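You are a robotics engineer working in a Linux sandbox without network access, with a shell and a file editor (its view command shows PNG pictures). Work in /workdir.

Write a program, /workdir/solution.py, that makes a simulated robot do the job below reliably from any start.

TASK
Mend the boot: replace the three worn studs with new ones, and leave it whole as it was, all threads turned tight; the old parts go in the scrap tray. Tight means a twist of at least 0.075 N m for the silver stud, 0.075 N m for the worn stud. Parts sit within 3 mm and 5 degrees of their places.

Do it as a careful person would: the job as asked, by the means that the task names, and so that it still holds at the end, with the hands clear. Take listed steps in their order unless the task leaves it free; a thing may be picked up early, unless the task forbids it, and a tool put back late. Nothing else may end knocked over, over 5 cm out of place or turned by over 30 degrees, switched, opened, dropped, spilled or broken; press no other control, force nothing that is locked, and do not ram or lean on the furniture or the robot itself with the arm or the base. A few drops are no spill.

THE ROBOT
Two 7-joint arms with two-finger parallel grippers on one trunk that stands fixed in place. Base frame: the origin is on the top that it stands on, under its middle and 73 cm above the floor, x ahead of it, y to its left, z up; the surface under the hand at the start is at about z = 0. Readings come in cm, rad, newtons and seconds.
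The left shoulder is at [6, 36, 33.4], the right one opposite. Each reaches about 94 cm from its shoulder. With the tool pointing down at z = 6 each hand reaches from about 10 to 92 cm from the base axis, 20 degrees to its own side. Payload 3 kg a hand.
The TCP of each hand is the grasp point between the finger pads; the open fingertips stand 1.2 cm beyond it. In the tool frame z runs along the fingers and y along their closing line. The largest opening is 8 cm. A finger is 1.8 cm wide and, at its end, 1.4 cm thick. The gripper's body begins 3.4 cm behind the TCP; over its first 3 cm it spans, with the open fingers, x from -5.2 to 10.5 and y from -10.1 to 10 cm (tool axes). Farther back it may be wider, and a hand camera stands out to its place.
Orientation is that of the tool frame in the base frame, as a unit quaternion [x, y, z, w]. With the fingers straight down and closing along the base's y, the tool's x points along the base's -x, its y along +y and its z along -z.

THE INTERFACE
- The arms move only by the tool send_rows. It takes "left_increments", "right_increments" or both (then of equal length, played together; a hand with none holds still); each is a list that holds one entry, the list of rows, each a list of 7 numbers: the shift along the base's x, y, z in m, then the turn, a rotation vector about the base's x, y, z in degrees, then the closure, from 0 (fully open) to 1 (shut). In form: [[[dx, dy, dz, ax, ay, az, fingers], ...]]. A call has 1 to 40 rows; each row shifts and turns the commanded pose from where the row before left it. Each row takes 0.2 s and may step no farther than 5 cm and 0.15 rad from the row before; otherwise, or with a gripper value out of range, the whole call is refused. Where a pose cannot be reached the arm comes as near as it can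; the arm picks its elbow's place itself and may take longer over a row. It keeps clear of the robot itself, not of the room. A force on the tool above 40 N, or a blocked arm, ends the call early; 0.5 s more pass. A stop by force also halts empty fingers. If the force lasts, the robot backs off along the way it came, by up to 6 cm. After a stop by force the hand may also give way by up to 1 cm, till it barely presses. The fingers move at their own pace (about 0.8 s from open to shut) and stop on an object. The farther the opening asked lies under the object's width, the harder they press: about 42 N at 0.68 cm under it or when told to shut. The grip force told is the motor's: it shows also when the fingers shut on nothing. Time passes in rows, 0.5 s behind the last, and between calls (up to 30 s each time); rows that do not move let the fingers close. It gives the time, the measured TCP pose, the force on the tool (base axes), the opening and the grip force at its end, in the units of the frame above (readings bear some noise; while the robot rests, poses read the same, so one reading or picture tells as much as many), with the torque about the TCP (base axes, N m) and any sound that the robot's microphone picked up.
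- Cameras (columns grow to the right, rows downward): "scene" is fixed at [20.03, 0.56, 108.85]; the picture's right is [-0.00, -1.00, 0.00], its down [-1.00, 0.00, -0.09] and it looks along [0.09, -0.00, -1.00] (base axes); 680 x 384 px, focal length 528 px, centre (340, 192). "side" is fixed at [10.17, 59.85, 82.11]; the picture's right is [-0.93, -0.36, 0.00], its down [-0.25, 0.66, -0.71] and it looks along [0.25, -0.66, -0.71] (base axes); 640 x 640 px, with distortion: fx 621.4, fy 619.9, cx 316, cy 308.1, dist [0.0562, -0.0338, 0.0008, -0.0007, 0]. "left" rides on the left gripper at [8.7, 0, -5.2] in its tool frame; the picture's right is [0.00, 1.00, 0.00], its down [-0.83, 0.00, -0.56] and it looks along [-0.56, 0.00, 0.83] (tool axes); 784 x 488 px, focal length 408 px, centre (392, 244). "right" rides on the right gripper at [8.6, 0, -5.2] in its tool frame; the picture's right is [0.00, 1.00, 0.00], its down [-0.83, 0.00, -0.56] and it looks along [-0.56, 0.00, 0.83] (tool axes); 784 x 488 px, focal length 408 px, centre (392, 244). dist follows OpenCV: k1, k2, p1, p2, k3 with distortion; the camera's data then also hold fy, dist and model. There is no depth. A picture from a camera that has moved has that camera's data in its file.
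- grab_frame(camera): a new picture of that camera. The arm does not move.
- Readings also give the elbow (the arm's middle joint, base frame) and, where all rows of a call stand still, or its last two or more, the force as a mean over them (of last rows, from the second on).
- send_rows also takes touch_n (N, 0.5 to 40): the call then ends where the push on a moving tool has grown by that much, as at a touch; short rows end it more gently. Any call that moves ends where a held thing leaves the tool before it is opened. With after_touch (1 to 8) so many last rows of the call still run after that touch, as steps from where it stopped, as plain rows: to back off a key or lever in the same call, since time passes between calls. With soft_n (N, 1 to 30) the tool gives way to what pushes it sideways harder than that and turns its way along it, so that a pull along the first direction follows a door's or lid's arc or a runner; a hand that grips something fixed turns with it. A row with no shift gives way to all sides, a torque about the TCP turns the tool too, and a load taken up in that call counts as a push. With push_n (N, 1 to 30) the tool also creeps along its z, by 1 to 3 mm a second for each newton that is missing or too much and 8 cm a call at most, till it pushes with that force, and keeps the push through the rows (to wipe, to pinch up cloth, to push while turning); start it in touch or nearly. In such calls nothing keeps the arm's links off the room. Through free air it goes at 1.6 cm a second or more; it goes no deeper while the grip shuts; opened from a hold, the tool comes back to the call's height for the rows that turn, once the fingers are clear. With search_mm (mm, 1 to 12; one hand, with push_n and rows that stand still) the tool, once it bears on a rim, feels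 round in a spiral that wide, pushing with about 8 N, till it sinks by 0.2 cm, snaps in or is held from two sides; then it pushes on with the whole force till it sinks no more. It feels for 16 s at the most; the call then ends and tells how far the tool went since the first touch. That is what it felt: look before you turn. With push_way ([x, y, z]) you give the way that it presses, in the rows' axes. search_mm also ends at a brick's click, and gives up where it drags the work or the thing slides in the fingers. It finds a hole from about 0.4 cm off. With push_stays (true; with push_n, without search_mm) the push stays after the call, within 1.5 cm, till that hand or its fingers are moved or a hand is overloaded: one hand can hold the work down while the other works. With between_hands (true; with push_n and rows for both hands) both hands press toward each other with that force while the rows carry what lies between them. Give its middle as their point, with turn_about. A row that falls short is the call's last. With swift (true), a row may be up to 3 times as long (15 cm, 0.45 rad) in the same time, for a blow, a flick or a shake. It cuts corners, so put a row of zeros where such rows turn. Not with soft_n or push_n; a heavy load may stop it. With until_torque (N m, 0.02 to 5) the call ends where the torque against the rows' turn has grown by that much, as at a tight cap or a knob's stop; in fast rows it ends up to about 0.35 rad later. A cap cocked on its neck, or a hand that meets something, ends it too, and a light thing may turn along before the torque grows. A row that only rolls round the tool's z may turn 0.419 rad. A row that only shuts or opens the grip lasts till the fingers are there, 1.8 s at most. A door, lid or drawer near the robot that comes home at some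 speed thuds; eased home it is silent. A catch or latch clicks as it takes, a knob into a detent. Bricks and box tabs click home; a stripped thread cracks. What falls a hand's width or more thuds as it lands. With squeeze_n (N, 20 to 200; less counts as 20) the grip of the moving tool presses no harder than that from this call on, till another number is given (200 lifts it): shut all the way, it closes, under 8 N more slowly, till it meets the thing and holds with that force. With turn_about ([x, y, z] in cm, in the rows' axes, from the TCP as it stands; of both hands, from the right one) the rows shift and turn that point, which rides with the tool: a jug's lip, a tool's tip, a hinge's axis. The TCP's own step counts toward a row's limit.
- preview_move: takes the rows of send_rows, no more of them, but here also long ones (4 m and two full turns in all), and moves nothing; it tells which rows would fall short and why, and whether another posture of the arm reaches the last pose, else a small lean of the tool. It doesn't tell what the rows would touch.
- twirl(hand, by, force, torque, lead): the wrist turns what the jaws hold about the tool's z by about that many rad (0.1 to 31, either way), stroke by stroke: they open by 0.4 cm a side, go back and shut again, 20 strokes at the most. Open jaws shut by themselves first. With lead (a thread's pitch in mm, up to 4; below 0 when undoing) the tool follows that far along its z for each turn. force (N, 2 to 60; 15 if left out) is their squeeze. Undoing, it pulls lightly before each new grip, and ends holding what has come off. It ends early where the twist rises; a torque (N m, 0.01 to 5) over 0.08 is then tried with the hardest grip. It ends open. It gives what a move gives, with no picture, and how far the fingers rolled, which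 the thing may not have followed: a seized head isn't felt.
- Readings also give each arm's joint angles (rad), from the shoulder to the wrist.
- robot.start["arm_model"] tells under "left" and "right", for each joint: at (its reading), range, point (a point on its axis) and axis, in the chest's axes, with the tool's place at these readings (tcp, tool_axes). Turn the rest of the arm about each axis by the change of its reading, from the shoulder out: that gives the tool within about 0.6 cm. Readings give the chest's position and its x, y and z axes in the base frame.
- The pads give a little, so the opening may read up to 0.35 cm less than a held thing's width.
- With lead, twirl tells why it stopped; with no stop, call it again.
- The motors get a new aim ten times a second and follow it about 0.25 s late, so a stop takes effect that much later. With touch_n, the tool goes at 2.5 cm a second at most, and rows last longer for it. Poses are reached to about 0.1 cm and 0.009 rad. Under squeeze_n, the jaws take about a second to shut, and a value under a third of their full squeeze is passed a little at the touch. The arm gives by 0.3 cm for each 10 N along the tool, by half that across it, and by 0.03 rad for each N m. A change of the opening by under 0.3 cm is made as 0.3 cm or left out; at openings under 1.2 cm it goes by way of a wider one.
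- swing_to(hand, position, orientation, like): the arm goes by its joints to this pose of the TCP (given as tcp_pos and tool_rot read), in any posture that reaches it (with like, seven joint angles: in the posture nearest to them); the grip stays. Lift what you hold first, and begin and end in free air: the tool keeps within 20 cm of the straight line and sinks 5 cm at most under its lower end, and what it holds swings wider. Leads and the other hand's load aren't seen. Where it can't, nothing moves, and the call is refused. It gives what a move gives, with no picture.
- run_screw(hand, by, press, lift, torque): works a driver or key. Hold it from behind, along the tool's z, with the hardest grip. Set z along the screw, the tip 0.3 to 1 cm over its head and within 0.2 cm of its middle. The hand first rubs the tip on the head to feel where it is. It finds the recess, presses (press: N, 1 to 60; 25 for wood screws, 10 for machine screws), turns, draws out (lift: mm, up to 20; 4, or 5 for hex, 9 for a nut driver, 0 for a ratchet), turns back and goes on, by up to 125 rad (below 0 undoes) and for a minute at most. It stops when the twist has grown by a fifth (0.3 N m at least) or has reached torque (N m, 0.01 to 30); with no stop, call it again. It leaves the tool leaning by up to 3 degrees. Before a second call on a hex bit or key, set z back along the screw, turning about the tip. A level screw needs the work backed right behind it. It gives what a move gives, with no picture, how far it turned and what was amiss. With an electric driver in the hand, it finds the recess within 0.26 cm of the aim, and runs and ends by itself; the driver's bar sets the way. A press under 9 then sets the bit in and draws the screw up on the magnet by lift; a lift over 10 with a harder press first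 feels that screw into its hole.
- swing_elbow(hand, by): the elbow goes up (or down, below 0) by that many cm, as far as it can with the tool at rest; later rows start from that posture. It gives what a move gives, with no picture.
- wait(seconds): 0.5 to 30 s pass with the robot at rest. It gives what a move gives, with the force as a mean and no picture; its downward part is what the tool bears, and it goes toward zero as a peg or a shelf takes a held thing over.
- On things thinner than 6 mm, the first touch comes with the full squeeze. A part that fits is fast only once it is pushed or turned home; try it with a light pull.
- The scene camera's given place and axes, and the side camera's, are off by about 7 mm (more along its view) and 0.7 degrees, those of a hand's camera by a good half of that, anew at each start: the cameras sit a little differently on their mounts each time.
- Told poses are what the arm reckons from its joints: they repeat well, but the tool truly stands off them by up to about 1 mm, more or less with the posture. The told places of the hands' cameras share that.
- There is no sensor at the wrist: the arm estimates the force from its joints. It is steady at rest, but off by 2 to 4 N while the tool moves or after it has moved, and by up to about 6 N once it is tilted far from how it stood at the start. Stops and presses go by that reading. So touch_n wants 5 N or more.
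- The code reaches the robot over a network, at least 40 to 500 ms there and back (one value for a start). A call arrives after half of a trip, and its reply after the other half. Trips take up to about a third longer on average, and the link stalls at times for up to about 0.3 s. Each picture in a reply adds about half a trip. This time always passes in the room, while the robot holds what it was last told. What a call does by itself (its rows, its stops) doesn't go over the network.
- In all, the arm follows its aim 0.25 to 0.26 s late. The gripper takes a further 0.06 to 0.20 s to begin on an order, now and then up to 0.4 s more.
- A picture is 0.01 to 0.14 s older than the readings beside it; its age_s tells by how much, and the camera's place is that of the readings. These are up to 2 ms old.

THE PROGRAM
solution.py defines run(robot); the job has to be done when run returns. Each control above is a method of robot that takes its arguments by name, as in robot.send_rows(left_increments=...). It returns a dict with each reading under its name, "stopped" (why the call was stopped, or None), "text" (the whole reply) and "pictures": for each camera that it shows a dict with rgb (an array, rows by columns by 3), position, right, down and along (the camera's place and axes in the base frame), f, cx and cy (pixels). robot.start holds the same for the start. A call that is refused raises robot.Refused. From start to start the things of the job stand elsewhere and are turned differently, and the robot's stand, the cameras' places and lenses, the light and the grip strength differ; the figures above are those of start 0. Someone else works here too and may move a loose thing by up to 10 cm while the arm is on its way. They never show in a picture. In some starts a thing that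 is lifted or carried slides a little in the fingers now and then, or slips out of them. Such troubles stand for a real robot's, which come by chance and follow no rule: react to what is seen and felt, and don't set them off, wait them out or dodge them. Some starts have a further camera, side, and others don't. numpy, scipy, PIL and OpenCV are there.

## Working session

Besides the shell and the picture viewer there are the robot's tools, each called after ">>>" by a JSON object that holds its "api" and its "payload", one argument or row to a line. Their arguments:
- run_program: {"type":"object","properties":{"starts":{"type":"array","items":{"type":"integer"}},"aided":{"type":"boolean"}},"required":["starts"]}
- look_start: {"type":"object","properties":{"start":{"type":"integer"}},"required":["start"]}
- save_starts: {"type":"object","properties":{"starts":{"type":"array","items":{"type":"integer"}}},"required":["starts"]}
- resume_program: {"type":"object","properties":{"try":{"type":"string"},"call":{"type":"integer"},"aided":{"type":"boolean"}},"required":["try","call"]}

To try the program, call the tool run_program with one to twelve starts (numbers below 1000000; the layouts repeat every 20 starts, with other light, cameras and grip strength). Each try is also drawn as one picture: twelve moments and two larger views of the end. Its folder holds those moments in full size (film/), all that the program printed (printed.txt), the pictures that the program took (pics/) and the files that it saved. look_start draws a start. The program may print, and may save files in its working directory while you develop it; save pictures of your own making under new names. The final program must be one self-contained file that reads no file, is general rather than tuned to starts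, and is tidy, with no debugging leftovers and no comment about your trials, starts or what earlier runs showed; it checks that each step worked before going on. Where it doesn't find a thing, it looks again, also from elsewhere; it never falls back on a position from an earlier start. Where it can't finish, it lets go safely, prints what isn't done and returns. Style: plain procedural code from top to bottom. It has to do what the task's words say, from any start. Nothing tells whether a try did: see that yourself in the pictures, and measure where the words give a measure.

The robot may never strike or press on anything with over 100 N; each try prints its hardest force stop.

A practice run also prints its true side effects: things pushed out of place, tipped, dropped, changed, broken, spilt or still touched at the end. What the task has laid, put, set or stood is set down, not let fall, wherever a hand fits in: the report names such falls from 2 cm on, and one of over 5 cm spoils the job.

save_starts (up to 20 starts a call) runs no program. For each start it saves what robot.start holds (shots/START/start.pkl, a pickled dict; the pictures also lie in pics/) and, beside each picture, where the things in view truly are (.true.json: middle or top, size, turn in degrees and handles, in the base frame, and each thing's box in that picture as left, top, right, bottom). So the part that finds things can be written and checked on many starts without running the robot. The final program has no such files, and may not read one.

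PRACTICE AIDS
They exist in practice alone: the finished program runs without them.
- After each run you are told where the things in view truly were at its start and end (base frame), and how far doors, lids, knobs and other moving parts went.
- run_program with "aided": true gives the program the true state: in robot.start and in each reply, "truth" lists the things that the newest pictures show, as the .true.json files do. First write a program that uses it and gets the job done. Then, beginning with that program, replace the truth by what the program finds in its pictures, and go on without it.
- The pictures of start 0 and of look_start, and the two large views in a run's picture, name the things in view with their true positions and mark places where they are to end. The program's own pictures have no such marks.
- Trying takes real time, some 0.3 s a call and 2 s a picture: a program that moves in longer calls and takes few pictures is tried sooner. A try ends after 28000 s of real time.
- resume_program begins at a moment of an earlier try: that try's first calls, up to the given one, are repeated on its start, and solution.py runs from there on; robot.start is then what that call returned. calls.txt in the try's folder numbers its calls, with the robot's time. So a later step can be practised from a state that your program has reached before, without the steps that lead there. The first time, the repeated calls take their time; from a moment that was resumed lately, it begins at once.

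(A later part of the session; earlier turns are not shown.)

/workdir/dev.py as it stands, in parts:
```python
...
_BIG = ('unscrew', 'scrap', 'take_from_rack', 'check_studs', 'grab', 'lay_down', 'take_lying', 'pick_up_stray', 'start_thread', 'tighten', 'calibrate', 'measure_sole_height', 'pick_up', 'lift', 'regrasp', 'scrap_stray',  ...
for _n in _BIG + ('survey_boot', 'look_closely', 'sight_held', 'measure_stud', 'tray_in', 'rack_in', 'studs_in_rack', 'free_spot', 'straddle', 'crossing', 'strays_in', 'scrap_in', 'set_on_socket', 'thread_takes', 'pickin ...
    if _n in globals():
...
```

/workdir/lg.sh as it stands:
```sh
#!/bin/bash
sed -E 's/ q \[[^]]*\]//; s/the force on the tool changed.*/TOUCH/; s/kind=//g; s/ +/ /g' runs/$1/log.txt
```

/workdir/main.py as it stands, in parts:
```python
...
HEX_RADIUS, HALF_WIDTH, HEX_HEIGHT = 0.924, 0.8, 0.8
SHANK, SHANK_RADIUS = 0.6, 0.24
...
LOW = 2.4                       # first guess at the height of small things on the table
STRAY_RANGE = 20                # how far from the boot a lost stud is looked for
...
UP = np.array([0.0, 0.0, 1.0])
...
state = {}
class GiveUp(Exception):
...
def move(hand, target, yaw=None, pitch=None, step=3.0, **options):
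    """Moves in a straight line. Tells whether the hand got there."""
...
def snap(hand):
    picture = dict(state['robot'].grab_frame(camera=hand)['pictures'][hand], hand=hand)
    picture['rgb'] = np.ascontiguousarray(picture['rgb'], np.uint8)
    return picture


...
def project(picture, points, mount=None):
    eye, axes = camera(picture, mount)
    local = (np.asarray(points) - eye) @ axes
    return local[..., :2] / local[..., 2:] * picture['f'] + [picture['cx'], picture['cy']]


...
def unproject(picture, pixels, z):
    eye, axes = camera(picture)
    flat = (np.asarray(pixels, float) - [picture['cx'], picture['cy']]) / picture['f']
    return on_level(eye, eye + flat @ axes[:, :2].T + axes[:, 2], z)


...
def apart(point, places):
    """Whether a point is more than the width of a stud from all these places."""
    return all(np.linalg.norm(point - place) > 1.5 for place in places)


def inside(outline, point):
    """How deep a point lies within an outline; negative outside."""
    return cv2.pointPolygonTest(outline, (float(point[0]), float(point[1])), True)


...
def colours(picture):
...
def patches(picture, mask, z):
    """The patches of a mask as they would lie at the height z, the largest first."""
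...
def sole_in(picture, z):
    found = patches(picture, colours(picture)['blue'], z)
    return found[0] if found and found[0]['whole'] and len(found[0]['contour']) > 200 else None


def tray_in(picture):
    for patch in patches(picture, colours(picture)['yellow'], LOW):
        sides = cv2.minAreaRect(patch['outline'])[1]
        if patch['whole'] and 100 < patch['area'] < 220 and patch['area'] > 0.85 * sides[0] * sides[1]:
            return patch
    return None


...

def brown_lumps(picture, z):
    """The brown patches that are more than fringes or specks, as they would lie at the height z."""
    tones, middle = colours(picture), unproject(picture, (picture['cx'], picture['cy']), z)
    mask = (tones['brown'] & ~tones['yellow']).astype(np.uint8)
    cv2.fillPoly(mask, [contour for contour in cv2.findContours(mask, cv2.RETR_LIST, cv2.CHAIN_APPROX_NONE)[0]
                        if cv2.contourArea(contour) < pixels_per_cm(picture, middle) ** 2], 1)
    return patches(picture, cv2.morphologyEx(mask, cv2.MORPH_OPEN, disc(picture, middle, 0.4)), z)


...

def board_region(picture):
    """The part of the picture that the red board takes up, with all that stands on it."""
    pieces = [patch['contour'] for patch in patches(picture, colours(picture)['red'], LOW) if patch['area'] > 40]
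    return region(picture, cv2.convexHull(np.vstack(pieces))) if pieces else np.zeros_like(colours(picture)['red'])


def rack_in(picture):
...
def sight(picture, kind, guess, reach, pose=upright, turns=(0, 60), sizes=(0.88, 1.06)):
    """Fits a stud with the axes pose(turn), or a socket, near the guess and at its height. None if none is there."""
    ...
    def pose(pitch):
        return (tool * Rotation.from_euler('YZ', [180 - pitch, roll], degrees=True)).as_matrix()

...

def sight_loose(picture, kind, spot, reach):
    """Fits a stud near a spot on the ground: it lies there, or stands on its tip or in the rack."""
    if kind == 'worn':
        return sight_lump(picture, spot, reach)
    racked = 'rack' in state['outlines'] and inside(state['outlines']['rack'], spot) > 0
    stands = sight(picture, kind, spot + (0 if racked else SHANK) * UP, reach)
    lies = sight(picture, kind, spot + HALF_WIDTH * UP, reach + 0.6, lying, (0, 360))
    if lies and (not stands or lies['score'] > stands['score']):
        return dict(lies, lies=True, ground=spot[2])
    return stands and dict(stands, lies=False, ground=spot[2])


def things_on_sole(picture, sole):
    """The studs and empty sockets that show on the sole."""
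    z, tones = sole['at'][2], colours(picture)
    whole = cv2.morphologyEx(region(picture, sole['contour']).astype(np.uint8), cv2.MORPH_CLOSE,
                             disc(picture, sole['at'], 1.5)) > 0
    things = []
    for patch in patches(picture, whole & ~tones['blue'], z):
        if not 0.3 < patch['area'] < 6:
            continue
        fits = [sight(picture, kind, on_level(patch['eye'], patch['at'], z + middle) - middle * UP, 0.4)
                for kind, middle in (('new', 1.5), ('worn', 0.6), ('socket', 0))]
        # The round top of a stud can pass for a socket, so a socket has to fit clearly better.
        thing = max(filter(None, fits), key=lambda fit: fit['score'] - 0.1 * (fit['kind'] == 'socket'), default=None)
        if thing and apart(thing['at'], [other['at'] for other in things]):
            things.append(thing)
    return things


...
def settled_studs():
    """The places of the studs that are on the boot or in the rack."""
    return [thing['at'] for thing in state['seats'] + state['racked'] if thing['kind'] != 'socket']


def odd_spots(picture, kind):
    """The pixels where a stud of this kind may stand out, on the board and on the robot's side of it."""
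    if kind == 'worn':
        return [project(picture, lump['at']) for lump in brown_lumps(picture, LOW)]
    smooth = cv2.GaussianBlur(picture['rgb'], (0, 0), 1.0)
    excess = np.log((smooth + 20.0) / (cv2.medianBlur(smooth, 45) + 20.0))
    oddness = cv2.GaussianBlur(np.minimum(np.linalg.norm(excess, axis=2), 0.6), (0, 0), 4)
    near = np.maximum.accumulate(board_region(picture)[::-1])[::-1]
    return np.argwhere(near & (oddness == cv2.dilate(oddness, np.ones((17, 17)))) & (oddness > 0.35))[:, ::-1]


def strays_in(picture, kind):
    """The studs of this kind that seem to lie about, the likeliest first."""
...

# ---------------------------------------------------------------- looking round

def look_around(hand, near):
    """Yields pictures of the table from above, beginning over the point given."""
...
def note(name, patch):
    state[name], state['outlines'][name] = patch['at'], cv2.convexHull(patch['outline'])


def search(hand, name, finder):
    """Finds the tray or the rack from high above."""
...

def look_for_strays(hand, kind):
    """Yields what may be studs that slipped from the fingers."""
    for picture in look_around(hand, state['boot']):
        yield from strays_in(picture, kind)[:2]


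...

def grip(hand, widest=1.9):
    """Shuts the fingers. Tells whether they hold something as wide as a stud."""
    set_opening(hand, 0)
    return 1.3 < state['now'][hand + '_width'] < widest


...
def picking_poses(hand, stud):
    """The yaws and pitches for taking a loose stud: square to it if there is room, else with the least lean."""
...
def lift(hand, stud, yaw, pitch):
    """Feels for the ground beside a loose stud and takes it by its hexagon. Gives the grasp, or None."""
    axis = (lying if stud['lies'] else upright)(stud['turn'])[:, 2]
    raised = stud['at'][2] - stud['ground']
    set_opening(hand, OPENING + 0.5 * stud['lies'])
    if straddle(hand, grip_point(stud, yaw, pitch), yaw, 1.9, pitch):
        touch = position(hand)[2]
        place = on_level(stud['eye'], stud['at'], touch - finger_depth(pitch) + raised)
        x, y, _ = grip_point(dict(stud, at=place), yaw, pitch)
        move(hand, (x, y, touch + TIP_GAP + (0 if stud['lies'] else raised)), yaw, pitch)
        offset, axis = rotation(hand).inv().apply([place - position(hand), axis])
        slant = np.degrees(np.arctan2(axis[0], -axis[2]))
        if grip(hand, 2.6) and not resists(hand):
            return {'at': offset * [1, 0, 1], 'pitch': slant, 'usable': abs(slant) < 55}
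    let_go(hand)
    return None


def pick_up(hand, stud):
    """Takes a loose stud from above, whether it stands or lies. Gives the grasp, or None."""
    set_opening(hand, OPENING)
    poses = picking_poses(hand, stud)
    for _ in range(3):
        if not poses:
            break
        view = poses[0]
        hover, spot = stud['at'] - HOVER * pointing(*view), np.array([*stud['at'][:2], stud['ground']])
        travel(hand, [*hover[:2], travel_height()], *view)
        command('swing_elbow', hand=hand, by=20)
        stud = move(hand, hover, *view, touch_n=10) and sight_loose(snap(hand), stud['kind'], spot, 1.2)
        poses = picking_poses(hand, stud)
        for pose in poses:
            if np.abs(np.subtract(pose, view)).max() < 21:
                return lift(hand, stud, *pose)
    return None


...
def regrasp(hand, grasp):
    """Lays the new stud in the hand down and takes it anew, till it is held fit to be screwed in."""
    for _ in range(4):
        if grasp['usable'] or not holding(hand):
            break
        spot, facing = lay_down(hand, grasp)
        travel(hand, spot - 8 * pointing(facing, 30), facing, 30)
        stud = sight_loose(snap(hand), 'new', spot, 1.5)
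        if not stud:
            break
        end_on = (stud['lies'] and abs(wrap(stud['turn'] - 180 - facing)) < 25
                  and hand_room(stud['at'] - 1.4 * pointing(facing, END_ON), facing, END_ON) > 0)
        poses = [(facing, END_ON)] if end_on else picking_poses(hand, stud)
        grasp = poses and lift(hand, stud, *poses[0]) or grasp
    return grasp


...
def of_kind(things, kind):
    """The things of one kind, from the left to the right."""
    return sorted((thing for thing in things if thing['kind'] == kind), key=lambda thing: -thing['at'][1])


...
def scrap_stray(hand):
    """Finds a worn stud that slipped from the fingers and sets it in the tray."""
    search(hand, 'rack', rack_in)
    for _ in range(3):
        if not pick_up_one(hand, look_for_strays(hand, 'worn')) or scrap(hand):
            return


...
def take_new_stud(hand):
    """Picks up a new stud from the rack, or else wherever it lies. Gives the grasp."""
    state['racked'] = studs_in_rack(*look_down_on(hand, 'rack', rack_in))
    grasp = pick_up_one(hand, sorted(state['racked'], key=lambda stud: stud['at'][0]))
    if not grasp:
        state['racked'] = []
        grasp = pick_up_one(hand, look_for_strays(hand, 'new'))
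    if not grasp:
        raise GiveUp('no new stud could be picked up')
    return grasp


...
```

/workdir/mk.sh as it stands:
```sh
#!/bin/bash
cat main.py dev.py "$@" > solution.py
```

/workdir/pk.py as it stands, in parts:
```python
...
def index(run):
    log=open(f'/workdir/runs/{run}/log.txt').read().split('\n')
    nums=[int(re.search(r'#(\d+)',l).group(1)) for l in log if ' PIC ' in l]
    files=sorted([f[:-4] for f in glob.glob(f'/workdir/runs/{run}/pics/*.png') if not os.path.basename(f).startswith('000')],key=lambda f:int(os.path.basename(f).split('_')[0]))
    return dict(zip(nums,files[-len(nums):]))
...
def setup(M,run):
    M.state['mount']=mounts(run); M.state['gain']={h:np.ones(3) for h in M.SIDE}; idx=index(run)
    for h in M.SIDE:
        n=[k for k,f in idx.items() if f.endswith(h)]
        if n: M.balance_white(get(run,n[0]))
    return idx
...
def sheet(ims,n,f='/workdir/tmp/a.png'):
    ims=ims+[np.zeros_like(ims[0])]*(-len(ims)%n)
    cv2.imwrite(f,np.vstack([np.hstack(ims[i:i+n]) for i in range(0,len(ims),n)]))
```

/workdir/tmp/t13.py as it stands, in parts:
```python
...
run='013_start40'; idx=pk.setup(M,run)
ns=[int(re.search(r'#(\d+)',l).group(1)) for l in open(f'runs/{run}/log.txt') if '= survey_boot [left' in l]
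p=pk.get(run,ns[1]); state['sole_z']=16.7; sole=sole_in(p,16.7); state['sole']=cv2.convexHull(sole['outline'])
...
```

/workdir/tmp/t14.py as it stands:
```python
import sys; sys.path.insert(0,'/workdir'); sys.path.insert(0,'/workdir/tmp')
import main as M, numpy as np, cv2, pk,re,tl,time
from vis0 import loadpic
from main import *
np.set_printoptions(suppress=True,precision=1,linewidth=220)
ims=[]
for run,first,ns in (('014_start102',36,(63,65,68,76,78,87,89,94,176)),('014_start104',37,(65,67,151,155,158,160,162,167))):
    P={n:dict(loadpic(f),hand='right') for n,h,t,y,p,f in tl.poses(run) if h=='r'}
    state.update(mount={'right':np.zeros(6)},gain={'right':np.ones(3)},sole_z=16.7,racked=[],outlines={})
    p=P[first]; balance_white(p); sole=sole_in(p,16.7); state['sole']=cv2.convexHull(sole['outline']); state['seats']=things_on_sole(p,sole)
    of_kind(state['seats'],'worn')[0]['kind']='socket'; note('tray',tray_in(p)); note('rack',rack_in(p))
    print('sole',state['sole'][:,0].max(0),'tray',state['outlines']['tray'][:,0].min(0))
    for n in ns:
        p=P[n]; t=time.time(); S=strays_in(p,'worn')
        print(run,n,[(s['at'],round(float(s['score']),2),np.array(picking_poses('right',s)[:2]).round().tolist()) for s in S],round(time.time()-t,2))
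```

>>> {"api": "run_program", "payload": {
  "starts": [54,55,56,57,58,59],
  "aided": true
}}

```text
start 54: the program ran to its end; ended at 1170 s after 330 calls; force stops 0; side effects: worn stud was dropped, not set down; picture: runs/017_start54/film.png
truly, at the start (base frame, cm): silver stud middle [32.4, 4.3, 17.3], turned -90.0 degrees; silver stud middle [27.0, -29.0, 3.0], turned -90.0 degrees; silver stud middle [33.0, -29.0, 3.0], turned -90.0 degrees; silver stud middle [37.5, -8.3, 17.3], turned -90.0 degrees; silver stud middle [32.3, -14.1, 17.3], turned -90.0 degrees; silver stud middle [39.0, -29.0, 3.0], turned -90.0 degrees; worn stud middle [36.7, 4.3, 17.0], turned -90.0 degrees; worn stud middle [31.6, -8.3, 17.0], turned -90.0 degrees; worn stud middle [37.4, -14.1, 17.0], turned -90.0 degrees; scrap tray top [32.0, 19.5, 1.6], turned -90.0 degrees; football boot leaflet middle [62.7, -3.5, 13.3], turned -91.0 degrees; mounted football boot middle [34.5, -5.4, 9.0], turned -90.0 degrees; red work board middle [35.0, -5.5, 1.2], turned -90.0 degrees
truly, at the end (base frame, cm): silver stud middle [32.4, 4.3, 17.3], turned -90.0 degrees; silver stud middle [27.0, -29.0, 3.0], turned -90.0 degrees; silver stud middle [33.0, -29.0, 3.0], turned -90.0 degrees; silver stud middle [37.5, -8.3, 17.3], turned -90.0 degrees; silver stud middle [32.3, -14.1, 17.3], turned -90.0 degrees; silver stud middle [39.0, -29.0, 3.0], turned -90.0 degrees; worn stud middle [33.2, 12.4, 2.0], turned 179.0 degrees; worn stud middle [34.4, 21.0, 2.4], turned -157.0 degrees; worn stud middle [31.5, 19.6, 2.4], turned -33.0 degrees; scrap tray top [32.0, 19.5, 1.6], turned -90.0 degrees
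GiveUp one of them is lost
end 1169.9 cpu 28

start 55: the program ran to its end; ended at 1033 s after 271 calls; force stops 0; side effects: worn stud was dropped, not set down; worn stud was dropped, not set down; picture: runs/017_start55/film.png
truly, at the start (base frame, cm): silver stud middle [32.4, 4.3, 17.3], turned -90.0 degrees; silver stud middle [27.0, -29.0, 3.0], turned -90.0 degrees; silver stud middle [33.0, -29.0, 3.0], turned -90.0 degrees; silver stud middle [37.5, -8.3, 17.3], turned -90.0 degrees; silver stud middle [32.3, -14.1, 17.3], turned -90.0 degrees; worn stud middle [36.7, 4.3, 17.0], turned -90.0 degrees; worn stud middle [31.6, -8.3, 17.0], turned -90.0 degrees; worn stud middle [37.4, -14.1, 17.0], turned -90.0 degrees; scrap tray top [32.0, 19.5, 1.6], turned -90.0 degrees; mounted football boot middle [34.5, -5.4, 9.0], turned -90.0 degrees; football boot leaflet middle [63.6, -4.2, 13.3], turned -90.0 degrees
truly, at the end (base frame, cm): silver stud middle [32.3, 4.3, 17.3], turned -90.0 degrees; silver stud middle [33.0, -29.0, 3.0], turned -90.0 degrees; silver stud middle [37.5, -8.3, 17.3], turned -90.0 degrees; silver stud middle [32.3, -14.1, 17.3], turned -90.0 degrees; worn stud middle [34.2, 12.5, 2.0], turned 160.0 degrees; worn stud middle [47.1, 5.8, 2.0], turned -13.0 degrees; worn stud middle [32.6, 19.5, 2.4], turned -26.0 degrees; scrap tray top [32.0, 19.5, 1.6], turned -90.0 degrees
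GiveUp one of them is lost
end 1033.0 cpu 23

start 56: the program ran to its end; ended at 796 s after 199 calls; force stops 0; side effects: worn stud was dropped, not set down; worn stud was dropped, not set down; picture: runs/017_start56/film.png
truly, at the start (base frame, cm): silver stud middle [32.4, 4.3, 17.3], turned -90.0 degrees; silver stud middle [27.0, -29.0, 3.0], turned -90.0 degrees; silver stud middle [33.0, -29.0, 3.0], turned -90.0 degrees; silver stud middle [37.5, -8.3, 17.3], turned -90.0 degrees; silver stud middle [32.3, -14.1, 17.3], turned -90.0 degrees; silver stud middle [39.0, -29.0, 3.0], turned -90.0 degrees; worn stud middle [36.7, 4.3, 17.0], turned -90.0 degrees; worn stud middle [31.6, -8.3, 17.0], turned -90.0 degrees; worn stud middle [37.4, -14.1, 17.0], turned -90.0 degrees; scrap tray top [32.0, 19.5, 1.6], turned -90.0 degrees; football boot leaflet middle [63.1, 0.4, 13.3], turned -87.0 degrees; mounted football boot middle [34.5, -5.4, 9.0], turned -90.0 degrees
truly, at the end (base frame, cm): silver stud middle [32.3, 4.3, 17.3], turned -90.0 degrees; silver stud middle [27.0, -29.0, 3.0], turned -90.0 degrees; silver stud middle [33.0, -29.0, 3.0], turned -90.0 degrees; silver stud middle [37.5, -8.3, 17.3], turned -90.0 degrees; silver stud middle [32.3, -14.1, 17.3], turned -90.0 degrees; silver stud middle [39.0, -29.0, 3.0], turned -90.0 degrees; worn stud middle [34.4, 11.8, 2.0], turned 136.0 degrees; worn stud middle [31.5, 9.0, 2.0], turned -78.0 degrees; worn stud middle [32.1, 19.7, 2.5], turned 150.0 degrees; scrap tray top [32.0, 19.5, 1.6], turned -90.0 degrees
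GiveUp one of them is lost
end 795.6 cpu 21

start 57: the program ran to its end; ended at 1030 s after 258 calls; force stops 1, the hardest at 40 N; side effects: worn stud was dropped, not set down; worn stud was dropped, not set down; picture: runs/017_start57/film.png
truly, at the start (base frame, cm): silver stud middle [32.3, 4.3, 17.3], turned -90.0 degrees; silver stud middle [27.0, -29.0, 3.0], turned -90.0 degrees; silver stud middle [33.0, -29.0, 3.0], turned -90.0 degrees; silver stud middle [37.5, -8.3, 17.3], turned -90.0 degrees; silver stud middle [32.3, -14.1, 17.3], turned -90.0 degrees; silver stud middle [39.0, -29.0, 3.0], turned -90.0 degrees; worn stud middle [36.6, 4.3, 17.0], turned -90.0 degrees; worn stud middle [31.6, -8.3, 17.0], turned -90.0 degrees; worn stud middle [37.4, -14.1, 17.0], turned -90.0 degrees; scrap tray top [32.0, 19.5, 1.6], turned -90.0 degrees; mounted football boot middle [34.5, -5.4, 9.0], turned -90.0 degrees; football boot leaflet middle [64.0, -7.6, 13.3], turned -90.0 degrees
truly, at the end (base frame, cm): silver stud middle [32.0, 4.3, 17.3], turned -89.0 degrees; silver stud middle [27.0, -29.0, 3.0], turned -90.0 degrees; silver stud middle [33.0, -29.0, 3.0], turned -90.0 degrees; silver stud middle [37.4, -8.2, 17.3], turned -89.0 degrees; silver stud middle [32.3, -14.1, 17.3], turned -89.0 degrees; silver stud middle [39.0, -29.0, 3.0], turned -90.0 degrees; worn stud middle [31.9, 19.4, 2.4], turned 21.0 degrees; worn stud middle [32.5, 11.9, 2.0], turned 69.0 degrees; worn stud middle [32.3, 10.0, 2.0], turned 88.0 degrees; scrap tray top [32.0, 19.5, 1.6], turned -90.0 degrees
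GiveUp one of them is lost
end 1030.2 cpu 25

start 58: the program ran to its end; ended at 1122 s after 330 calls; force stops 0; side effects: worn stud was dropped, not set down; worn stud was dropped, not set down; picture: runs/017_start58/film.png
truly, at the start (base frame, cm): silver stud middle [32.4, 9.3, 17.3], turned -90.0 degrees; silver stud middle [27.0, -24.0, 3.0], turned -90.0 degrees; silver stud middle [33.0, -24.0, 3.0], turned -90.0 degrees; silver stud middle [37.5, -3.3, 17.3], turned -90.0 degrees; silver stud middle [32.3, -9.1, 17.3], turned -90.0 degrees; silver stud middle [39.0, -24.0, 3.0], turned -90.0 degrees; worn stud middle [36.7, 9.3, 17.0], turned -90.0 degrees; worn stud middle [31.6, -3.3, 17.0], turned -90.0 degrees; worn stud middle [37.4, -9.1, 17.0], turned -90.0 degrees; scrap tray top [32.0, 24.5, 1.6], turned -90.0 degrees; mounted football boot middle [34.5, -0.4, 9.0], turned -90.0 degrees; football boot leaflet middle [62.7, -1.4, 13.3], turned -92.0 degrees; scrap tray middle [32.0, 24.5, 2.5], turned -90.0 degrees
truly, at the end (base frame, cm): silver stud middle [32.3, 9.3, 17.3], turned -90.0 degrees; silver stud middle [27.0, -24.0, 3.0], turned -90.0 degrees; silver stud middle [33.0, -24.0, 3.0], turned -90.0 degrees; silver stud middle [37.5, -3.3, 17.3], turned -90.0 degrees; silver stud middle [32.3, -9.1, 17.3], turned -90.0 degrees; silver stud middle [39.0, -24.0, 3.0], turned -90.0 degrees; worn stud middle [34.1, 18.0, 2.0], turned 76.0 degrees; worn stud middle [31.4, 17.0, 2.0], turned -145.0 degrees; worn stud middle [38.5, -8.1, 17.6], turned 17.0 degrees; scrap tray top [32.0, 24.5, 1.6], turned -90.0 degrees
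GiveUp one of them is lost
end 1122.1 cpu 25

start 59: the program ran to its end; ended at 1096 s after 294 calls; force stops 0; side effects: worn stud was dropped, not set down; picture: runs/017_start59/film.png
truly, at the start (base frame, cm): silver stud middle [32.4, 4.3, 17.3], turned -90.0 degrees; silver stud middle [27.0, -29.0, 3.0], turned -90.0 degrees; silver stud middle [33.0, -29.0, 3.0], turned -90.0 degrees; silver stud middle [37.5, -8.3, 17.3], turned -90.0 degrees; silver stud middle [32.3, -14.1, 17.3], turned -90.0 degrees; silver stud middle [39.0, -29.0, 3.0], turned -90.0 degrees; worn stud middle [36.7, 4.3, 17.0], turned -90.0 degrees; worn stud middle [31.6, -8.3, 17.0], turned -90.0 degrees; worn stud middle [37.4, -14.1, 17.0], turned -90.0 degrees; scrap tray top [32.0, 19.5, 1.6], turned -90.0 degrees; football boot leaflet middle [62.7, -11.3, 13.3], turned -88.0 degrees; mounted football boot middle [34.5, -5.4, 9.0], turned -90.0 degrees
truly, at the end (base frame, cm): silver stud middle [32.3, 4.3, 17.3], turned -90.0 degrees; silver stud middle [27.0, -29.0, 3.0], turned -90.0 degrees; silver stud middle [33.0, -29.0, 3.0], turned -90.0 degrees; silver stud middle [37.5, -8.3, 17.3], turned -90.0 degrees; silver stud middle [32.3, -14.1, 17.3], turned -90.0 degrees; silver stud middle [39.0, -29.0, 3.0], turned -90.0 degrees; worn stud middle [32.3, 20.3, 2.4], turned -102.0 degrees; worn stud middle [36.3, 10.2, 2.0], turned -8.0 degrees; worn stud middle [35.0, -18.3, 17.5], turned -138.0 degrees; scrap tray top [32.0, 19.5, 1.6], turned -90.0 degrees
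GiveUp one of them is lost
end 1096.1 cpu 28
```

```bash
cd /workdir; for s in 54 58; do echo == $s; ./lg.sh 017_start$s | grep -E "SLIP|<< lift|>> lift|<< pick_up|sight_loose|straddle|<< scrap |strays_in.*at=" | cut -c1-170 | head -42; done
```

```text
== 54
 43.0 #24 = straddle [right [31.63 -8.31 16.86] 92.46 1.00] -> True
 63.1 #37 = straddle [right [36.68 4.29 16.68] 119.69] -> True
 235.2 #48 SLIP right [33.12 11.39 24.19] heel 8.07105
 243.0 #51 << scrap -> False
 248.2 #57 = strays_in [worn] -> [{worn at=[32.75 11.54 2.4 ] turn=0 lies=True score=0.82}]
 268.1 #63 = sight_loose [worn [32.75 11.54 1.6 ] 1.20] -> {worn at=[32.65 10.73 2.4 ] turn=0 lies=True score=0.78}
 268.1 #63 >> lift [right {worn at=[32.65 10.73 2.4 ] turn=0 lies=True score=0.78} 270.00 -24]
 277.4 #67 = straddle [right [33.05 11.14 1.6 ] 270.00 1.90 -24] -> True
 285.9 #73 << lift -> None
 285.9 #73 << pick_up -> None
 298.8 #78 = strays_in [worn] -> [{worn at=[32.5 11.56 2.4 ] turn=0 lies=True score=0.81}]
 319.7 #84 = sight_loose [worn [32.5 11.56 1.6 ] 1.20] -> None
 319.7 #84 << pick_up -> None
 333.7 #90 = strays_in [worn] -> [{worn at=[32.5 11.61 2.4 ] turn=0 lies=True score=0.80}]
 353.2 #96 = sight_loose [worn [32.5 11.61 1.6 ] 1.20] -> {worn at=[32.43 10.53 2.4 ] turn=0 lies=True score=0.79}
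 353.2 #96 << pick_up -> None
 364.7 #100 = strays_in [worn] -> [{worn at=[32.61 11.68 2.4 ] turn=0 lies=True score=0.78}]
 383.5 #106 = sight_loose [worn [32.61 11.68 1.6 ] 1.20] -> {worn at=[32.46 10.71 2.4 ] turn=0 lies=True score=0.78}
 383.5 #106 >> lift [right {worn at=[32.46 10.71 2.4 ] turn=0 lies=True score=0.78} 270.00 -24]
 393.0 #110 = straddle [right [32.86 11.11 1.6 ] 270.00 1.90 -24] -> True
 402.1 #116 << lift -> None
 402.1 #116 << pick_up -> None
 411.6 #119 = strays_in [worn] -> [{worn at=[32.91 12.71 2.4 ] turn=0 lies=True score=0.80}]
 430.3 #125 = sight_loose [worn [32.91 12.71 1.6 ] 1.20] -> None
 430.3 #125 << pick_up -> None
 454.6 #137 = straddle [right [31.64 -8.29 16.68] 120.31] -> True
 625.9 #148 SLIP right [33.46 12.19 24.08] heel 8.039956
 632.5 #151 << scrap -> False
 639.9 #157 = strays_in [worn] -> [{worn at=[33. 12.65 2.4 ] turn=0 lies=True score=0.76}]
 659.9 #163 = sight_loose [worn [33. 12.65 1.6 ] 1.20] -> None
 659.9 #163 << pick_up -> None
 674.0 #169 = strays_in [worn] -> [{worn at=[32.97 12.7 2.4 ] turn=0 lies=True score=0.76}]
 692.6 #175 = sight_loose [worn [32.97 12.7 1.6 ] 1.20] -> None
 692.6 #175 << pick_up -> None
 703.8 #179 = strays_in [worn] -> [{worn at=[40.17 5.13 2.4 ] turn=0 lies=True score=0.71}]
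 705.0 #180 << pick_up -> None
 706.7 #182 = strays_in [worn] -> [{worn at=[33.02 12.66 2.4 ] turn=0 lies=True score=0.78}]
 726.0 #188 = sight_loose [worn [33.02 12.66 1.6 ] 1.20] -> None
 726.0 #188 << pick_up -> None
 737.2 #192 = strays_in [worn] -> [{worn at=[33.1 12.83 2.4 ] turn=0 lies=True score=0.72}]
 755.8 #198 = sight_loose [worn [33.1 12.83 1.6 ] 1.20] -> None
 755.8 #198 << pick_up -> None
== 58
 42.3 #23 = straddle [right [37.51 -3.31 16.77] 91.07 1.00] -> True
 62.6 #36 = straddle [right [36.67 9.26 16.66] 120.27] -> True
 228.2 #47 SLIP right [33.9 17.44 24.09] heel 12.859982
 236.1 #50 << scrap -> False
 247.7 #61 = strays_in [worn] -> [{worn at=[33.71 17.55 2.4 ] turn=0 lies=True score=0.79}]
 267.6 #67 = sight_loose [worn [33.71 17.55 1.6 ] 1.20] -> None
 267.6 #67 << pick_up -> None
 281.1 #73 = strays_in [worn] -> [{worn at=[33.67 17.48 2.4 ] turn=0 lies=True score=0.79}]
 301.0 #79 = sight_loose [worn [33.67 17.48 1.6 ] 1.20] -> None
 301.0 #79 << pick_up -> None
 315.3 #85 = strays_in [worn] -> [{worn at=[33.7 17.52 2.4 ] turn=0 lies=True score=0.84}]
 335.3 #91 = sight_loose [worn [33.7 17.52 1.6 ] 1.20] -> None
 335.3 #91 << pick_up -> None
 360.6 #102 = straddle [right [31.62 -3.35 16.66] 120.88] -> True
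 524.7 #113 SLIP right [35.64 17.94 24.17] heel 12.87036
 528.5 #115 << scrap -> False
 544.5 #126 = strays_in [worn] -> [{worn at=[33.9 18.03 2.4 ] turn=0 lies=True score=0.79}]
 564.5 #132 = sight_loose [worn [33.9 18.03 1.6 ] 1.20] -> None
 564.5 #132 << pick_up -> None
 578.0 #138 = strays_in [worn] -> [{worn at=[33.93 17.96 2.4 ] turn=0 lies=True score=0.78}]
 597.3 #144 = sight_loose [worn [33.93 17.96 1.6 ] 1.20] -> None
 597.3 #144 << pick_up -> None
 611.4 #150 = strays_in [worn] -> [{worn at=[33.82 17.97 2.4 ] turn=0 lies=True score=0.79}]
 631.3 #156 = sight_loose [worn [33.82 17.97 1.6 ] 1.20] -> None
 631.3 #156 << pick_up -> None
 656.7 #168 = straddle [right [37.42 -9.14 16.66] 59.43] -> True
 819.8 #179 SLIP right [36.42 -6.33 24.17] heel 12.9032
 825.4 #181 << scrap -> False
 833.0 #186 = strays_in [worn] -> [{worn at=[38.23 -8.09 17.46] turn=0 lies=True score=0.83}]
 839.5 #191 = sight_loose [worn [38.23 -8.09 16.66] 1.20] -> None
 839.5 #191 << pick_up -> None
 842.5 #194 = strays_in [worn] -> [{worn at=[38.24 -8.08 17.46] turn=0 lies=True score=0.79}]
 847.8 #199 = sight_loose [worn [38.24 -8.08 16.66] 1.20] -> None
 847.8 #199 << pick_up -> None
 850.7 #202 = strays_in [worn] -> [{worn at=[38.2 -8.09 17.46] turn=0 lies=True score=0.79}]
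 856.1 #207 = sight_loose [worn [38.2 -8.09 16.66] 1.20] -> None
 856.1 #207 << pick_up -> None
 859.7 #210 = strays_in [worn] -> [{worn at=[33.81 18. 2.4 ] turn=0 lies=True score=0.81}]
 879.1 #216 = sight_loose [worn [33.81 18. 1.6 ] 1.20] -> None
 879.1 #216 << pick_up -> None
 890.7 #220 = strays_in [worn] -> [{worn at=[38.23 -8.12 17.46] turn=0 lies=True score=0.80}]
 896.1 #225 = sight_loose [worn [38.23 -8.12 16.66] 1.20] -> None
```

```bash
cd /workdir && cat > tmp/t16.py <<'EOF'
import sys; sys.path.insert(0,'/workdir')
import main as M, numpy as np, cv2, pk,re
from main import *
ims=[]
for s,k in ((54,(0,1,4)),(55,(0,2)),(56,(0,)),(57,(0,3)),(58,(0,3,6)),(59,(0,))):
    run=f'017_start{s}'; pk.setup(M,run)
    L=[l for l in open(f'runs/{run}/log.txt') if '= sight_loose' in l]
    for i in k:
        if i>=len(L): continue
        l=L[i]; n=int(re.search(r'#(\d+)',l).group(1)); spot=np.array(re.search(r'\[worn \[([^]]*)\]',l).group(1).split(),float)
        p=pk.get(run,n); c=project(p,spot+0.8*UP).round().astype(int)
        T=colours(p); m=(T['brown']&~T['yellow']).astype(np.uint8)*255
        cut=lambda im: cv2.copyMakeBorder(im,100,100,100,100,0)[c[1]:c[1]+200,c[0]:c[0]+200]
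        a=cut(p['rgb'][:,:,::-1].copy()).copy(); cv2.putText(a,f'{s} #{n}',(2,14),0,0.5,(255,255,255),1)
        ims.append(np.vstack([a,cut(np.dstack([m,m,m|(T['yellow']*255).astype(np.uint8)]))]))
pk.sheet(ims,6)
EOF
python tmp/t16.py
```

```text
(no output)
```

View /workdir/tmp/a.png

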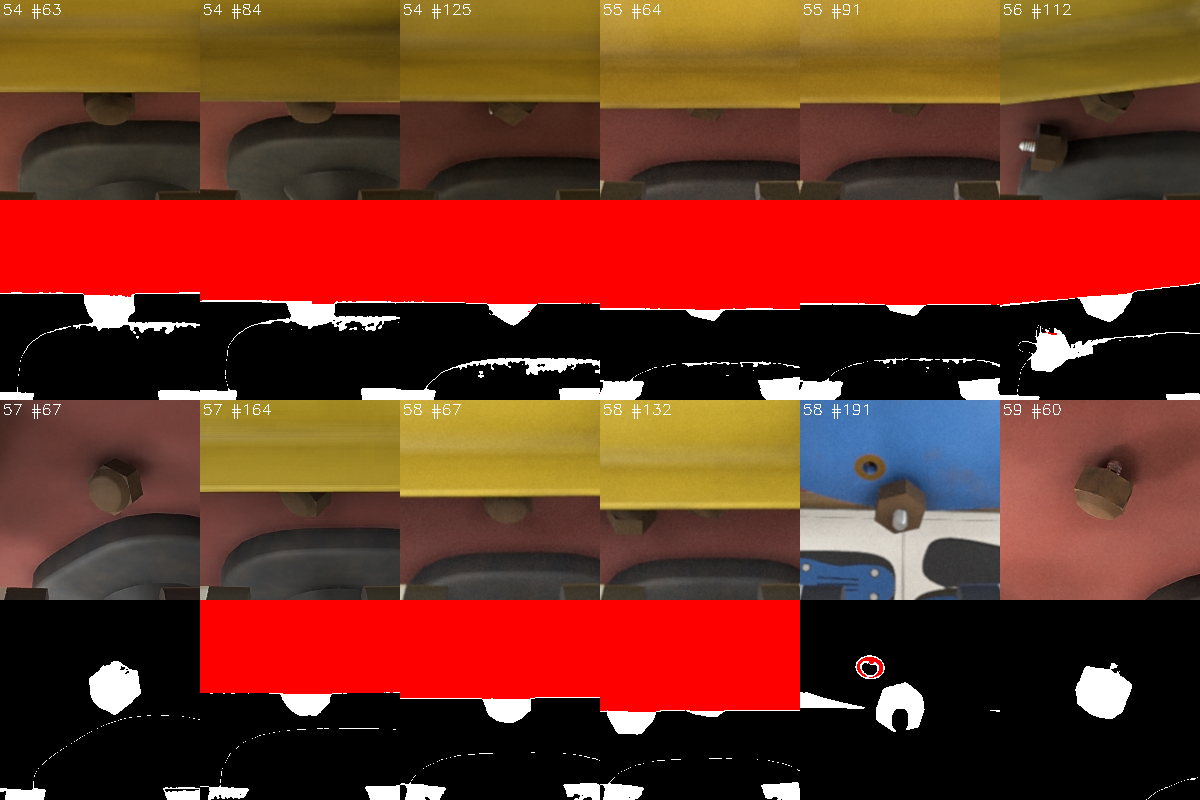

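```bash
cd /workdir && python - <<'EOF'
s=open('main.py').read()
def rep(a,b,n=1):
    global s
    assert s.count(a)==n,(a,s.count(a))
    s=s.replace(a,b)
def between(a,b,new):
    global s
    i=s.index(a); j=s.index(b,i)
    s=s[:i]+new+s[j:]
between("def brown_lumps(","def board_region(","")
between("def sight_loose(","def things_on_sole(",'''def sight_loose(picture, spot, reach):
    """Fits a new stud near a spot on the ground: it lies there, or stands on its tip or in the rack."""
    racked = 'rack' in state['outlines'] and inside(state['outlines']['rack'], spot) > 0
    stands = sight(picture, 'new', spot + (0 if racked else SHANK) * UP, reach)
    lies = sight(picture, 'new', spot + HALF_WIDTH * UP, reach + 0.6, lying, (0, 360))
    if lies and (not stands or lies['score'] > stands['score']):
        return dict(lies, lies=True, ground=spot[2])
    return stands and dict(stands, lies=False, ground=spot[2])


''')
between("def odd_spots(", "\n\n# ---------------------------------------------------------------- looking round",
'''def ground_under(picture, pixel):
    """The spot on the sole, or else on the table, where a stud that shows at this pixel would lie."""
    spot = unproject(picture, pixel, state['sole_z'] + HALF_WIDTH)
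    return (spot if inside(state['sole'], spot) > 0.3 else unproject(picture, pixel, LOW)) - HALF_WIDTH * UP


def may_be_stray(spot):
    return inside(state['sole'], spot) > -STRAY_RANGE and apart(spot, settled_studs())


def worn_strays(picture):
    """The brown lumps that lie about. A worn stud is as long as it is wide, so it counts as lying in any pose."""
    tones, strays = colours(picture), []
    for patch in patches(picture, tones['brown'] & ~tones['yellow'], LOW):
        spot = ground_under(picture, cv2.minAreaRect(patch['contour'])[0])
        outline = unproject(picture, patch['contour'][:, 0], spot[2] + HALF_WIDTH)[:, :2].astype(np.float32)
        narrow, long = sorted(cv2.minAreaRect(outline)[1])
        if (1.3 < narrow and long < 2.6 and cv2.contourArea(outline) > 1.5 and may_be_stray(spot)
                and all(inside(holder, spot) < 0.3 for holder in state['outlines'].values())):
            strays.append({'kind': 'worn', 'at': spot + [-HEX_HEIGHT / 2, 0, HALF_WIDTH], 'turn': 0, 'lies': True,
                           'ground': spot[2], 'eye': patch['eye'], 'score': cv2.contourArea(outline) / long ** 2})
    return strays


def new_strays(picture):
    """The new studs that fit where something stands out, on the board and on the robot's side of it."""
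    smooth = cv2.GaussianBlur(picture['rgb'], (0, 0), 1.0)
    excess = np.log((smooth + 20.0) / (cv2.medianBlur(smooth, 45) + 20.0))
    oddness = cv2.GaussianBlur(np.minimum(np.linalg.norm(excess, axis=2), 0.6), (0, 0), 4)
    near = np.maximum.accumulate(board_region(picture)[::-1])[::-1]
    pixels = np.argwhere(near & (oddness == cv2.dilate(oddness, np.ones((17, 17)))) & (oddness > 0.35))[:, ::-1]
    spots = filter(may_be_stray, (ground_under(picture, pixel) for pixel in pixels))
    fits = (sight_loose(picture, spot, 0.6) for spot in spots)
    return [fit for fit in fits if fit and fit['score'] > 0.52 and may_be_stray(fit['at'])]
''')
rep('''def look_for_strays(hand, kind):
    """Yields what may be studs that slipped from the fingers."""
    for picture in look_around(hand, state['boot']):
        yield from strays_in(picture, kind)[:2]
''','''def look_for_strays(hand, finder):
    """Yields what may be studs that slipped from the fingers, the likeliest of each view first."""
    for picture in look_around(hand, state['boot']):
        yield from sorted(finder(picture), key=lambda stray: -stray['score'])[:2]
''')
rep("look_for_strays(hand, 'worn')","look_for_strays(hand, worn_strays)")
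rep("look_for_strays(hand, 'new')","look_for_strays(hand, new_strays)",2)
rep("sight_loose(snap(hand), 'new', spot, 1.5)","sight_loose(snap(hand), spot, 1.5)")
rep('''        stud = move(hand, hover, *view, touch_n=10) and sight_loose(snap(hand), stud['kind'], spot, 1.2)
        poses = picking_poses(hand, stud)
''','''        if not move(hand, hover, *view, touch_n=10):
            break
        if stud['kind'] == 'new':
            stud = sight_loose(snap(hand), spot, 1.2)
        poses = picking_poses(hand, stud)
''')
rep('''    """Takes a loose stud from above, whether it stands or lies. Gives the grasp, or None."""''',
'''    """Takes a loose stud from above; a new one gets a close look first. Gives the grasp, or None."""''')
open('main.py','w').write(s)
EOF
sed -i "s/'strays_in', /'worn_strays', 'new_strays', /" dev.py
cat > tmp/t17.py <<'EOF'
import sys; sys.path.insert(0,'/workdir')
import main as M, numpy as np, cv2, pk,re
from main import *
np.set_printoptions(suppress=True,precision=1,linewidth=220)
for s in range(54,60):
    run=f'017_start{s}'; pk.setup(M,run); log=open(f'runs/{run}/log.txt').read().split('\n')
    num=lambda l:int(re.search(r'#(\d+)',l).group(1))
    state.update(sole_z=16.7,racked=[],outlines={})
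    p=pk.get(run,[num(l) for l in log if '= survey_boot' in l][1]); sole=sole_in(p,16.7); state['sole']=cv2.convexHull(sole['outline']); state['seats']=things_on_sole(p,sole)
    note('tray',tray_in(p)); 
    r=[num(l) for l in log if '= rack_in' in l and 'at=' in l][0]; note('rack',rack_in(pk.get(run,r)))
    W=of_kind(state['seats'],'worn'); out=[]
    for l in log:
        if 'SLIP' in l: W.pop(0)['kind']='socket'; out.append('\n  SLIP')
        if '= strays_in' in l:
            S=worn_strays(pk.get(run,num(l))); out.append(','.join(f"{x['at'][0]+.4:.1f} {x['at'][1]:.1f}{'^' if x['at'][2]>9 else ''}{'' if picking_poses('right',x) else 'x'}" for x in S))
    print(s,'|'.join(out))
EOF
python tmp/t17.py; python tmp/t14.py 2>&1 | tail -1; sed -i "s/strays_in(p,'worn')/worn_strays(p)/" tmp/t14.py; python tmp/t14.py | grep -v '\[\] 0'
```

```text
54 
  SLIP||33.1 11.6||32.9 11.6||32.9 11.6|33.0 11.7|33.3 12.7|
  SLIP||33.4 12.6|||40.6 5.2x|40.6 5.3|33.4 12.8|33.3 12.7|
  SLIP|27.6 10.9|||||
55 
  SLIP||33.7 13.1||||33.6 13.3|33.6 12.7||
  SLIP|||||||||
  SLIP||33.0 -7.2^,34.4 12.8||||||||
56 
  SLIP|||||||||
  SLIP||||34.5 12.0|||31.7 8.7x||
  SLIP|34.2 -9.9^|34.2 -10.0^||||||||31.7 8.7x
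57 
  SLIP||||39.7 10.4|
  SLIP||32.5 11.9||32.5 12.1||32.7 11.9|32.4 11.8|32.3 12.1|
  SLIP||||||||||||||||
58 
  SLIP||||34.1 17.6||34.1 17.5||34.1 17.5|
  SLIP||||34.3 18.0||34.3 17.9|31.4 17.1|34.2 18.0|
  SLIP||38.6 -8.1^||38.6 -8.0^,34.2 18.0|38.3 -8.2^|38.4 -8.3^,34.4 18.0|31.4 17.0|34.2 18.0||||38.5 -7.9^,34.3 18.0|38.5 -8.2^|38.4 -8.3^,34.3 18.0||34.2 18.0
59 
  SLIP|44.8 9.3|
  SLIP||||36.5 10.5||36.6 10.4||36.6 10.4|
  SLIP|35.2 -18.2^|||36.6 10.5|35.1 -18.1^|36.6 10.4||36.6 10.5|35.1 -18.2^|||36.6 10.5|35.1 -18.2^|36.6 10.4||36.6 10.4
NameError: name 'strays_in' is not defined. Did you mean: 'tray_in'?
sole [39.4 13.2] tray [25.1 19. ]
014_start102 76 [(array([33.5, 17. ,  2.4]), 0.85, [[270.0, -20.0], [260.0, -20.0]])] 0.14
014_start102 87 [(array([33.4, 17.1,  2.4]), 0.77, [[270.0, -20.0], [260.0, -20.0]])] 0.13
014_start102 94 [(array([33.5, 17.1,  2.4]), 0.77, [[270.0, -20.0], [260.0, -20.0]])] 0.18
sole [39.2  8.3] tray [25.3 14.2]
014_start104 67 [(array([32.9, 11.8,  2.4]), 0.72, [[270.0, -20.0]])] 0.14
014_start104 155 [(array([32.9, 11.7,  2.4]), 0.74, [[270.0, -24.0]])] 0.17
014_start104 160 [(array([32.9, 11.8,  2.4]), 0.83, [[270.0, -20.0]])] 0.16
014_start104 162 [(array([33. , 11.8,  2.4]), 0.69, [[270.0, -20.0]])] 0.15
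014_start104 167 [(array([32.9, 11.7,  2.4]), 0.81, [[270.0, -24.0]])] 0.18
```

```bash
cd /workdir && cat > tmp/t18.py <<'EOF'
import sys; sys.path.insert(0,'/workdir')
import main as M, numpy as np, cv2, pk,re
from main import *
ims=[]
num=lambda l:int(re.search(r'#(\d+)',l).group(1))
for s,pts in ((55,[(34.2,12.5),(47.1,5.8)]),(56,[(34.4,11.8)])):
    run=f'017_start{s}'; pk.setup(M,run)
    L=[num(l) for l in open(f'runs/{run}/log.txt') if '= strays_in' in l][-8:]
    for pt in pts:
      for n in L:
        p=pk.get(run,n); c=project(p,np.array([*pt,2])).round().astype(int)
        T=colours(p); m=(T['brown']&~T['yellow']).astype(np.uint8)*255
        cut=lambda im: cv2.resize(cv2.copyMakeBorder(im,300,300,300,300,0)[c[1]+270:c[1]+330,c[0]+270:c[0]+330],None,fx=2.5,fy=2.5,interpolation=cv2.INTER_NEAREST)
        a=cut(p['rgb'][:,:,::-1].copy()).copy(); cv2.putText(a,f'{s} #{n}',(2,14),0,0.5,(255,255,255),1)
        ims.append(np.vstack([a,cut(np.dstack([m,m,m|(T['yellow']*255).astype(np.uint8)]))]))
pk.sheet(ims,8)
EOF
python tmp/t18.py
```

```text
(no output)
```

View /workdir/tmp/a.png

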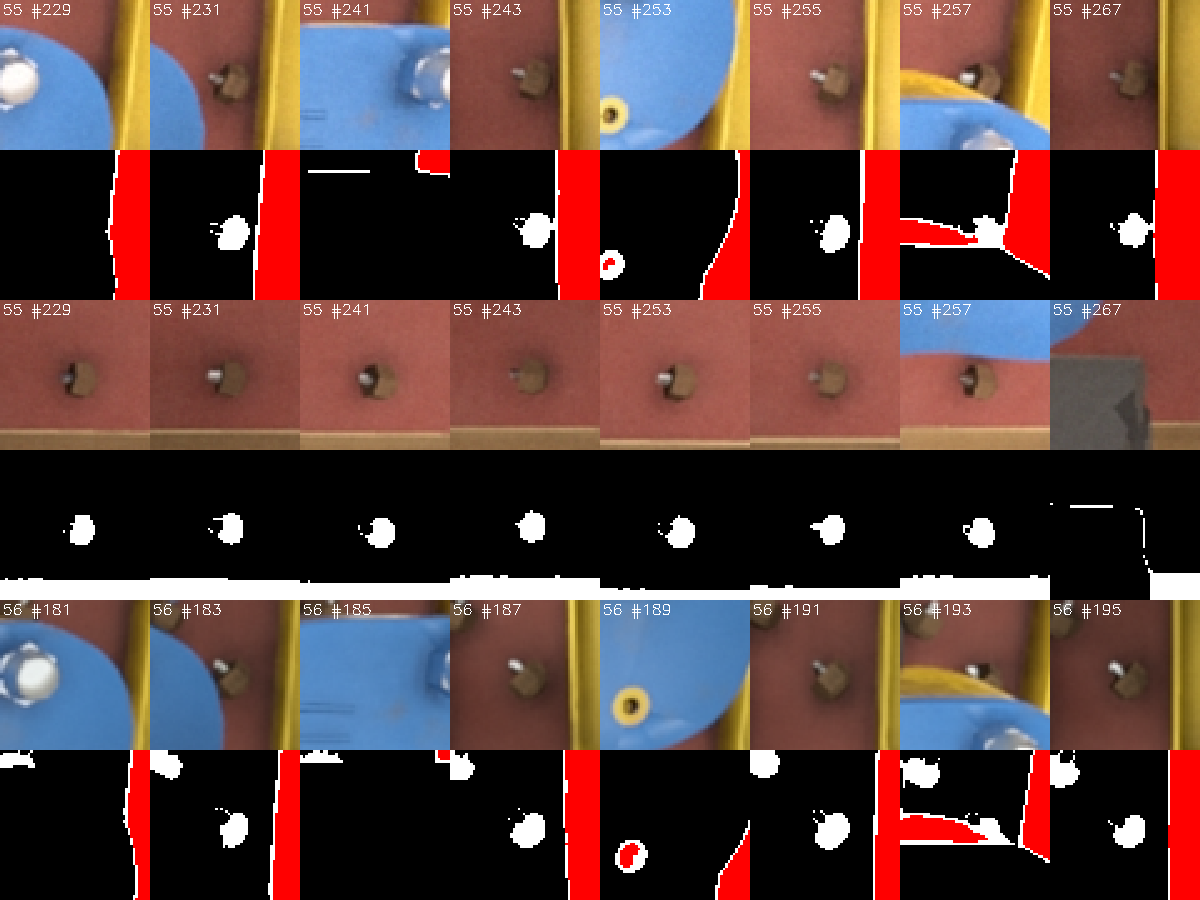

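```bash
cd /workdir && python - <<'EOF'
s=open('main.py').read()
def rep(a,b,n=1):
    global s
    assert s.count(a)==n,(a,s.count(a))
    s=s.replace(a,b)
rep("(1.3 < narrow and long < 2.6 and cv2.contourArea(outline) > 1.5 and","(0.9 < narrow and long < 2.6 and cv2.contourArea(outline) > 1.1 and")
rep('''def grip(hand, widest=1.9):''','''def grip(hand, narrowest=1.3, widest=1.9):''')
rep("return 1.3 < state['now'][hand + '_width'] < widest","return narrowest < state['now'][hand + '_width'] < widest")
rep("if grip(hand, 2.6) and","if grip(hand, 1.3 if stud['kind'] == 'new' else 0.8, 2.6) and")
open('main.py','w').write(s)
EOF
python tmp/t17.py
```

```text
54 
  SLIP||33.1 11.6||32.9 11.6||32.9 11.6|33.0 11.7|33.3 12.7|
  SLIP||33.4 12.6||40.6 5.4,33.3 12.7|40.6 5.2x|40.6 5.3,33.4 12.6|33.4 12.8|33.3 12.7|
  SLIP|27.6 10.9||33.3 12.6||40.6 5.4,33.3 12.7|40.6 5.3
55 
  SLIP||33.7 13.1||33.4 13.2||33.6 13.3|33.6 12.7|33.4 13.2|
  SLIP|47.1 6.0|34.4 12.8,47.0 6.1|47.2 5.8|34.3 13.0,47.0 6.1|47.2 6.0|34.5 12.9,47.2 6.1|34.4 12.9|34.3 12.9|
  SLIP|33.0 -7.2^,47.1 5.9|33.0 -7.2^,34.4 12.8,47.2 6.0|47.2 6.0|34.4 12.8,47.1 6.0|47.2 5.8|34.4 13.0,47.1 6.2|47.3 5.9|34.6 12.9,47.2 6.0|34.4 13.0|34.2 12.8
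56 
  SLIP||35.0 12.5||34.9 12.4||34.9 12.3||34.9 12.4|
  SLIP||34.6 12.1||31.7 8.8x,34.5 12.0||34.7 12.0,31.8 8.9x|31.7 8.7x,34.4 6.8x|31.6 8.7x,34.5 12.0|
  SLIP|34.2 -9.9^|34.2 -10.0^,34.6 12.0||31.6 8.7x,34.6 12.0||31.7 8.7x,34.5 12.0||31.8 8.9x,34.6 12.0|34.4 6.7x,31.7 8.6x|31.7 8.7x,34.5 12.0
57 
  SLIP||||39.7 10.4|
  SLIP||32.5 11.9||32.5 12.1||32.7 11.9|32.4 11.8|32.3 12.1,33.8 -13.5x|
  SLIP||||||||33.6 -13.4x||||||||
58 
  SLIP||||34.1 17.6||34.1 17.5|33.7 17.6|34.1 17.5|
  SLIP||||34.3 18.0,31.6 17.3||34.3 17.9,31.7 17.1|31.4 17.1,33.8 17.7|34.2 18.0,31.5 17.2,34.5 4.5x|
  SLIP||38.6 -8.1^,31.5 17.1|38.6 -8.1^|38.6 -8.0^,34.2 18.0,31.5 17.1|38.3 -8.2^|38.4 -8.3^,34.4 18.0,31.7 17.0|31.4 17.0,33.8 17.7|34.2 18.0,31.5 17.2|||38.6 -8.1^|38.5 -7.9^,34.3 18.0,31.6 17.3|38.5 -8.2^|38.4 -8.3^,34.3 18.0,31.7 17.1|31.4 17.1,33.7 17.8|34.2 18.0,31.5 17.2,34.4 4.8x
59 
  SLIP|44.8 9.3|
  SLIP||||36.5 10.5||36.6 10.4||36.6 10.4|
  SLIP|35.2 -18.2^||35.1 -18.0^|36.6 10.5|35.1 -18.1^|36.6 10.4|35.1 -18.1^|36.6 10.5|35.1 -18.2^||35.1 -18.1^|36.6 10.5|35.1 -18.2^|36.6 10.4|35.3 -18.1^|36.6 10.4
```

```bash
cd /workdir && ./mk.sh tmp/exp5.py
```

```text
(no output)
```

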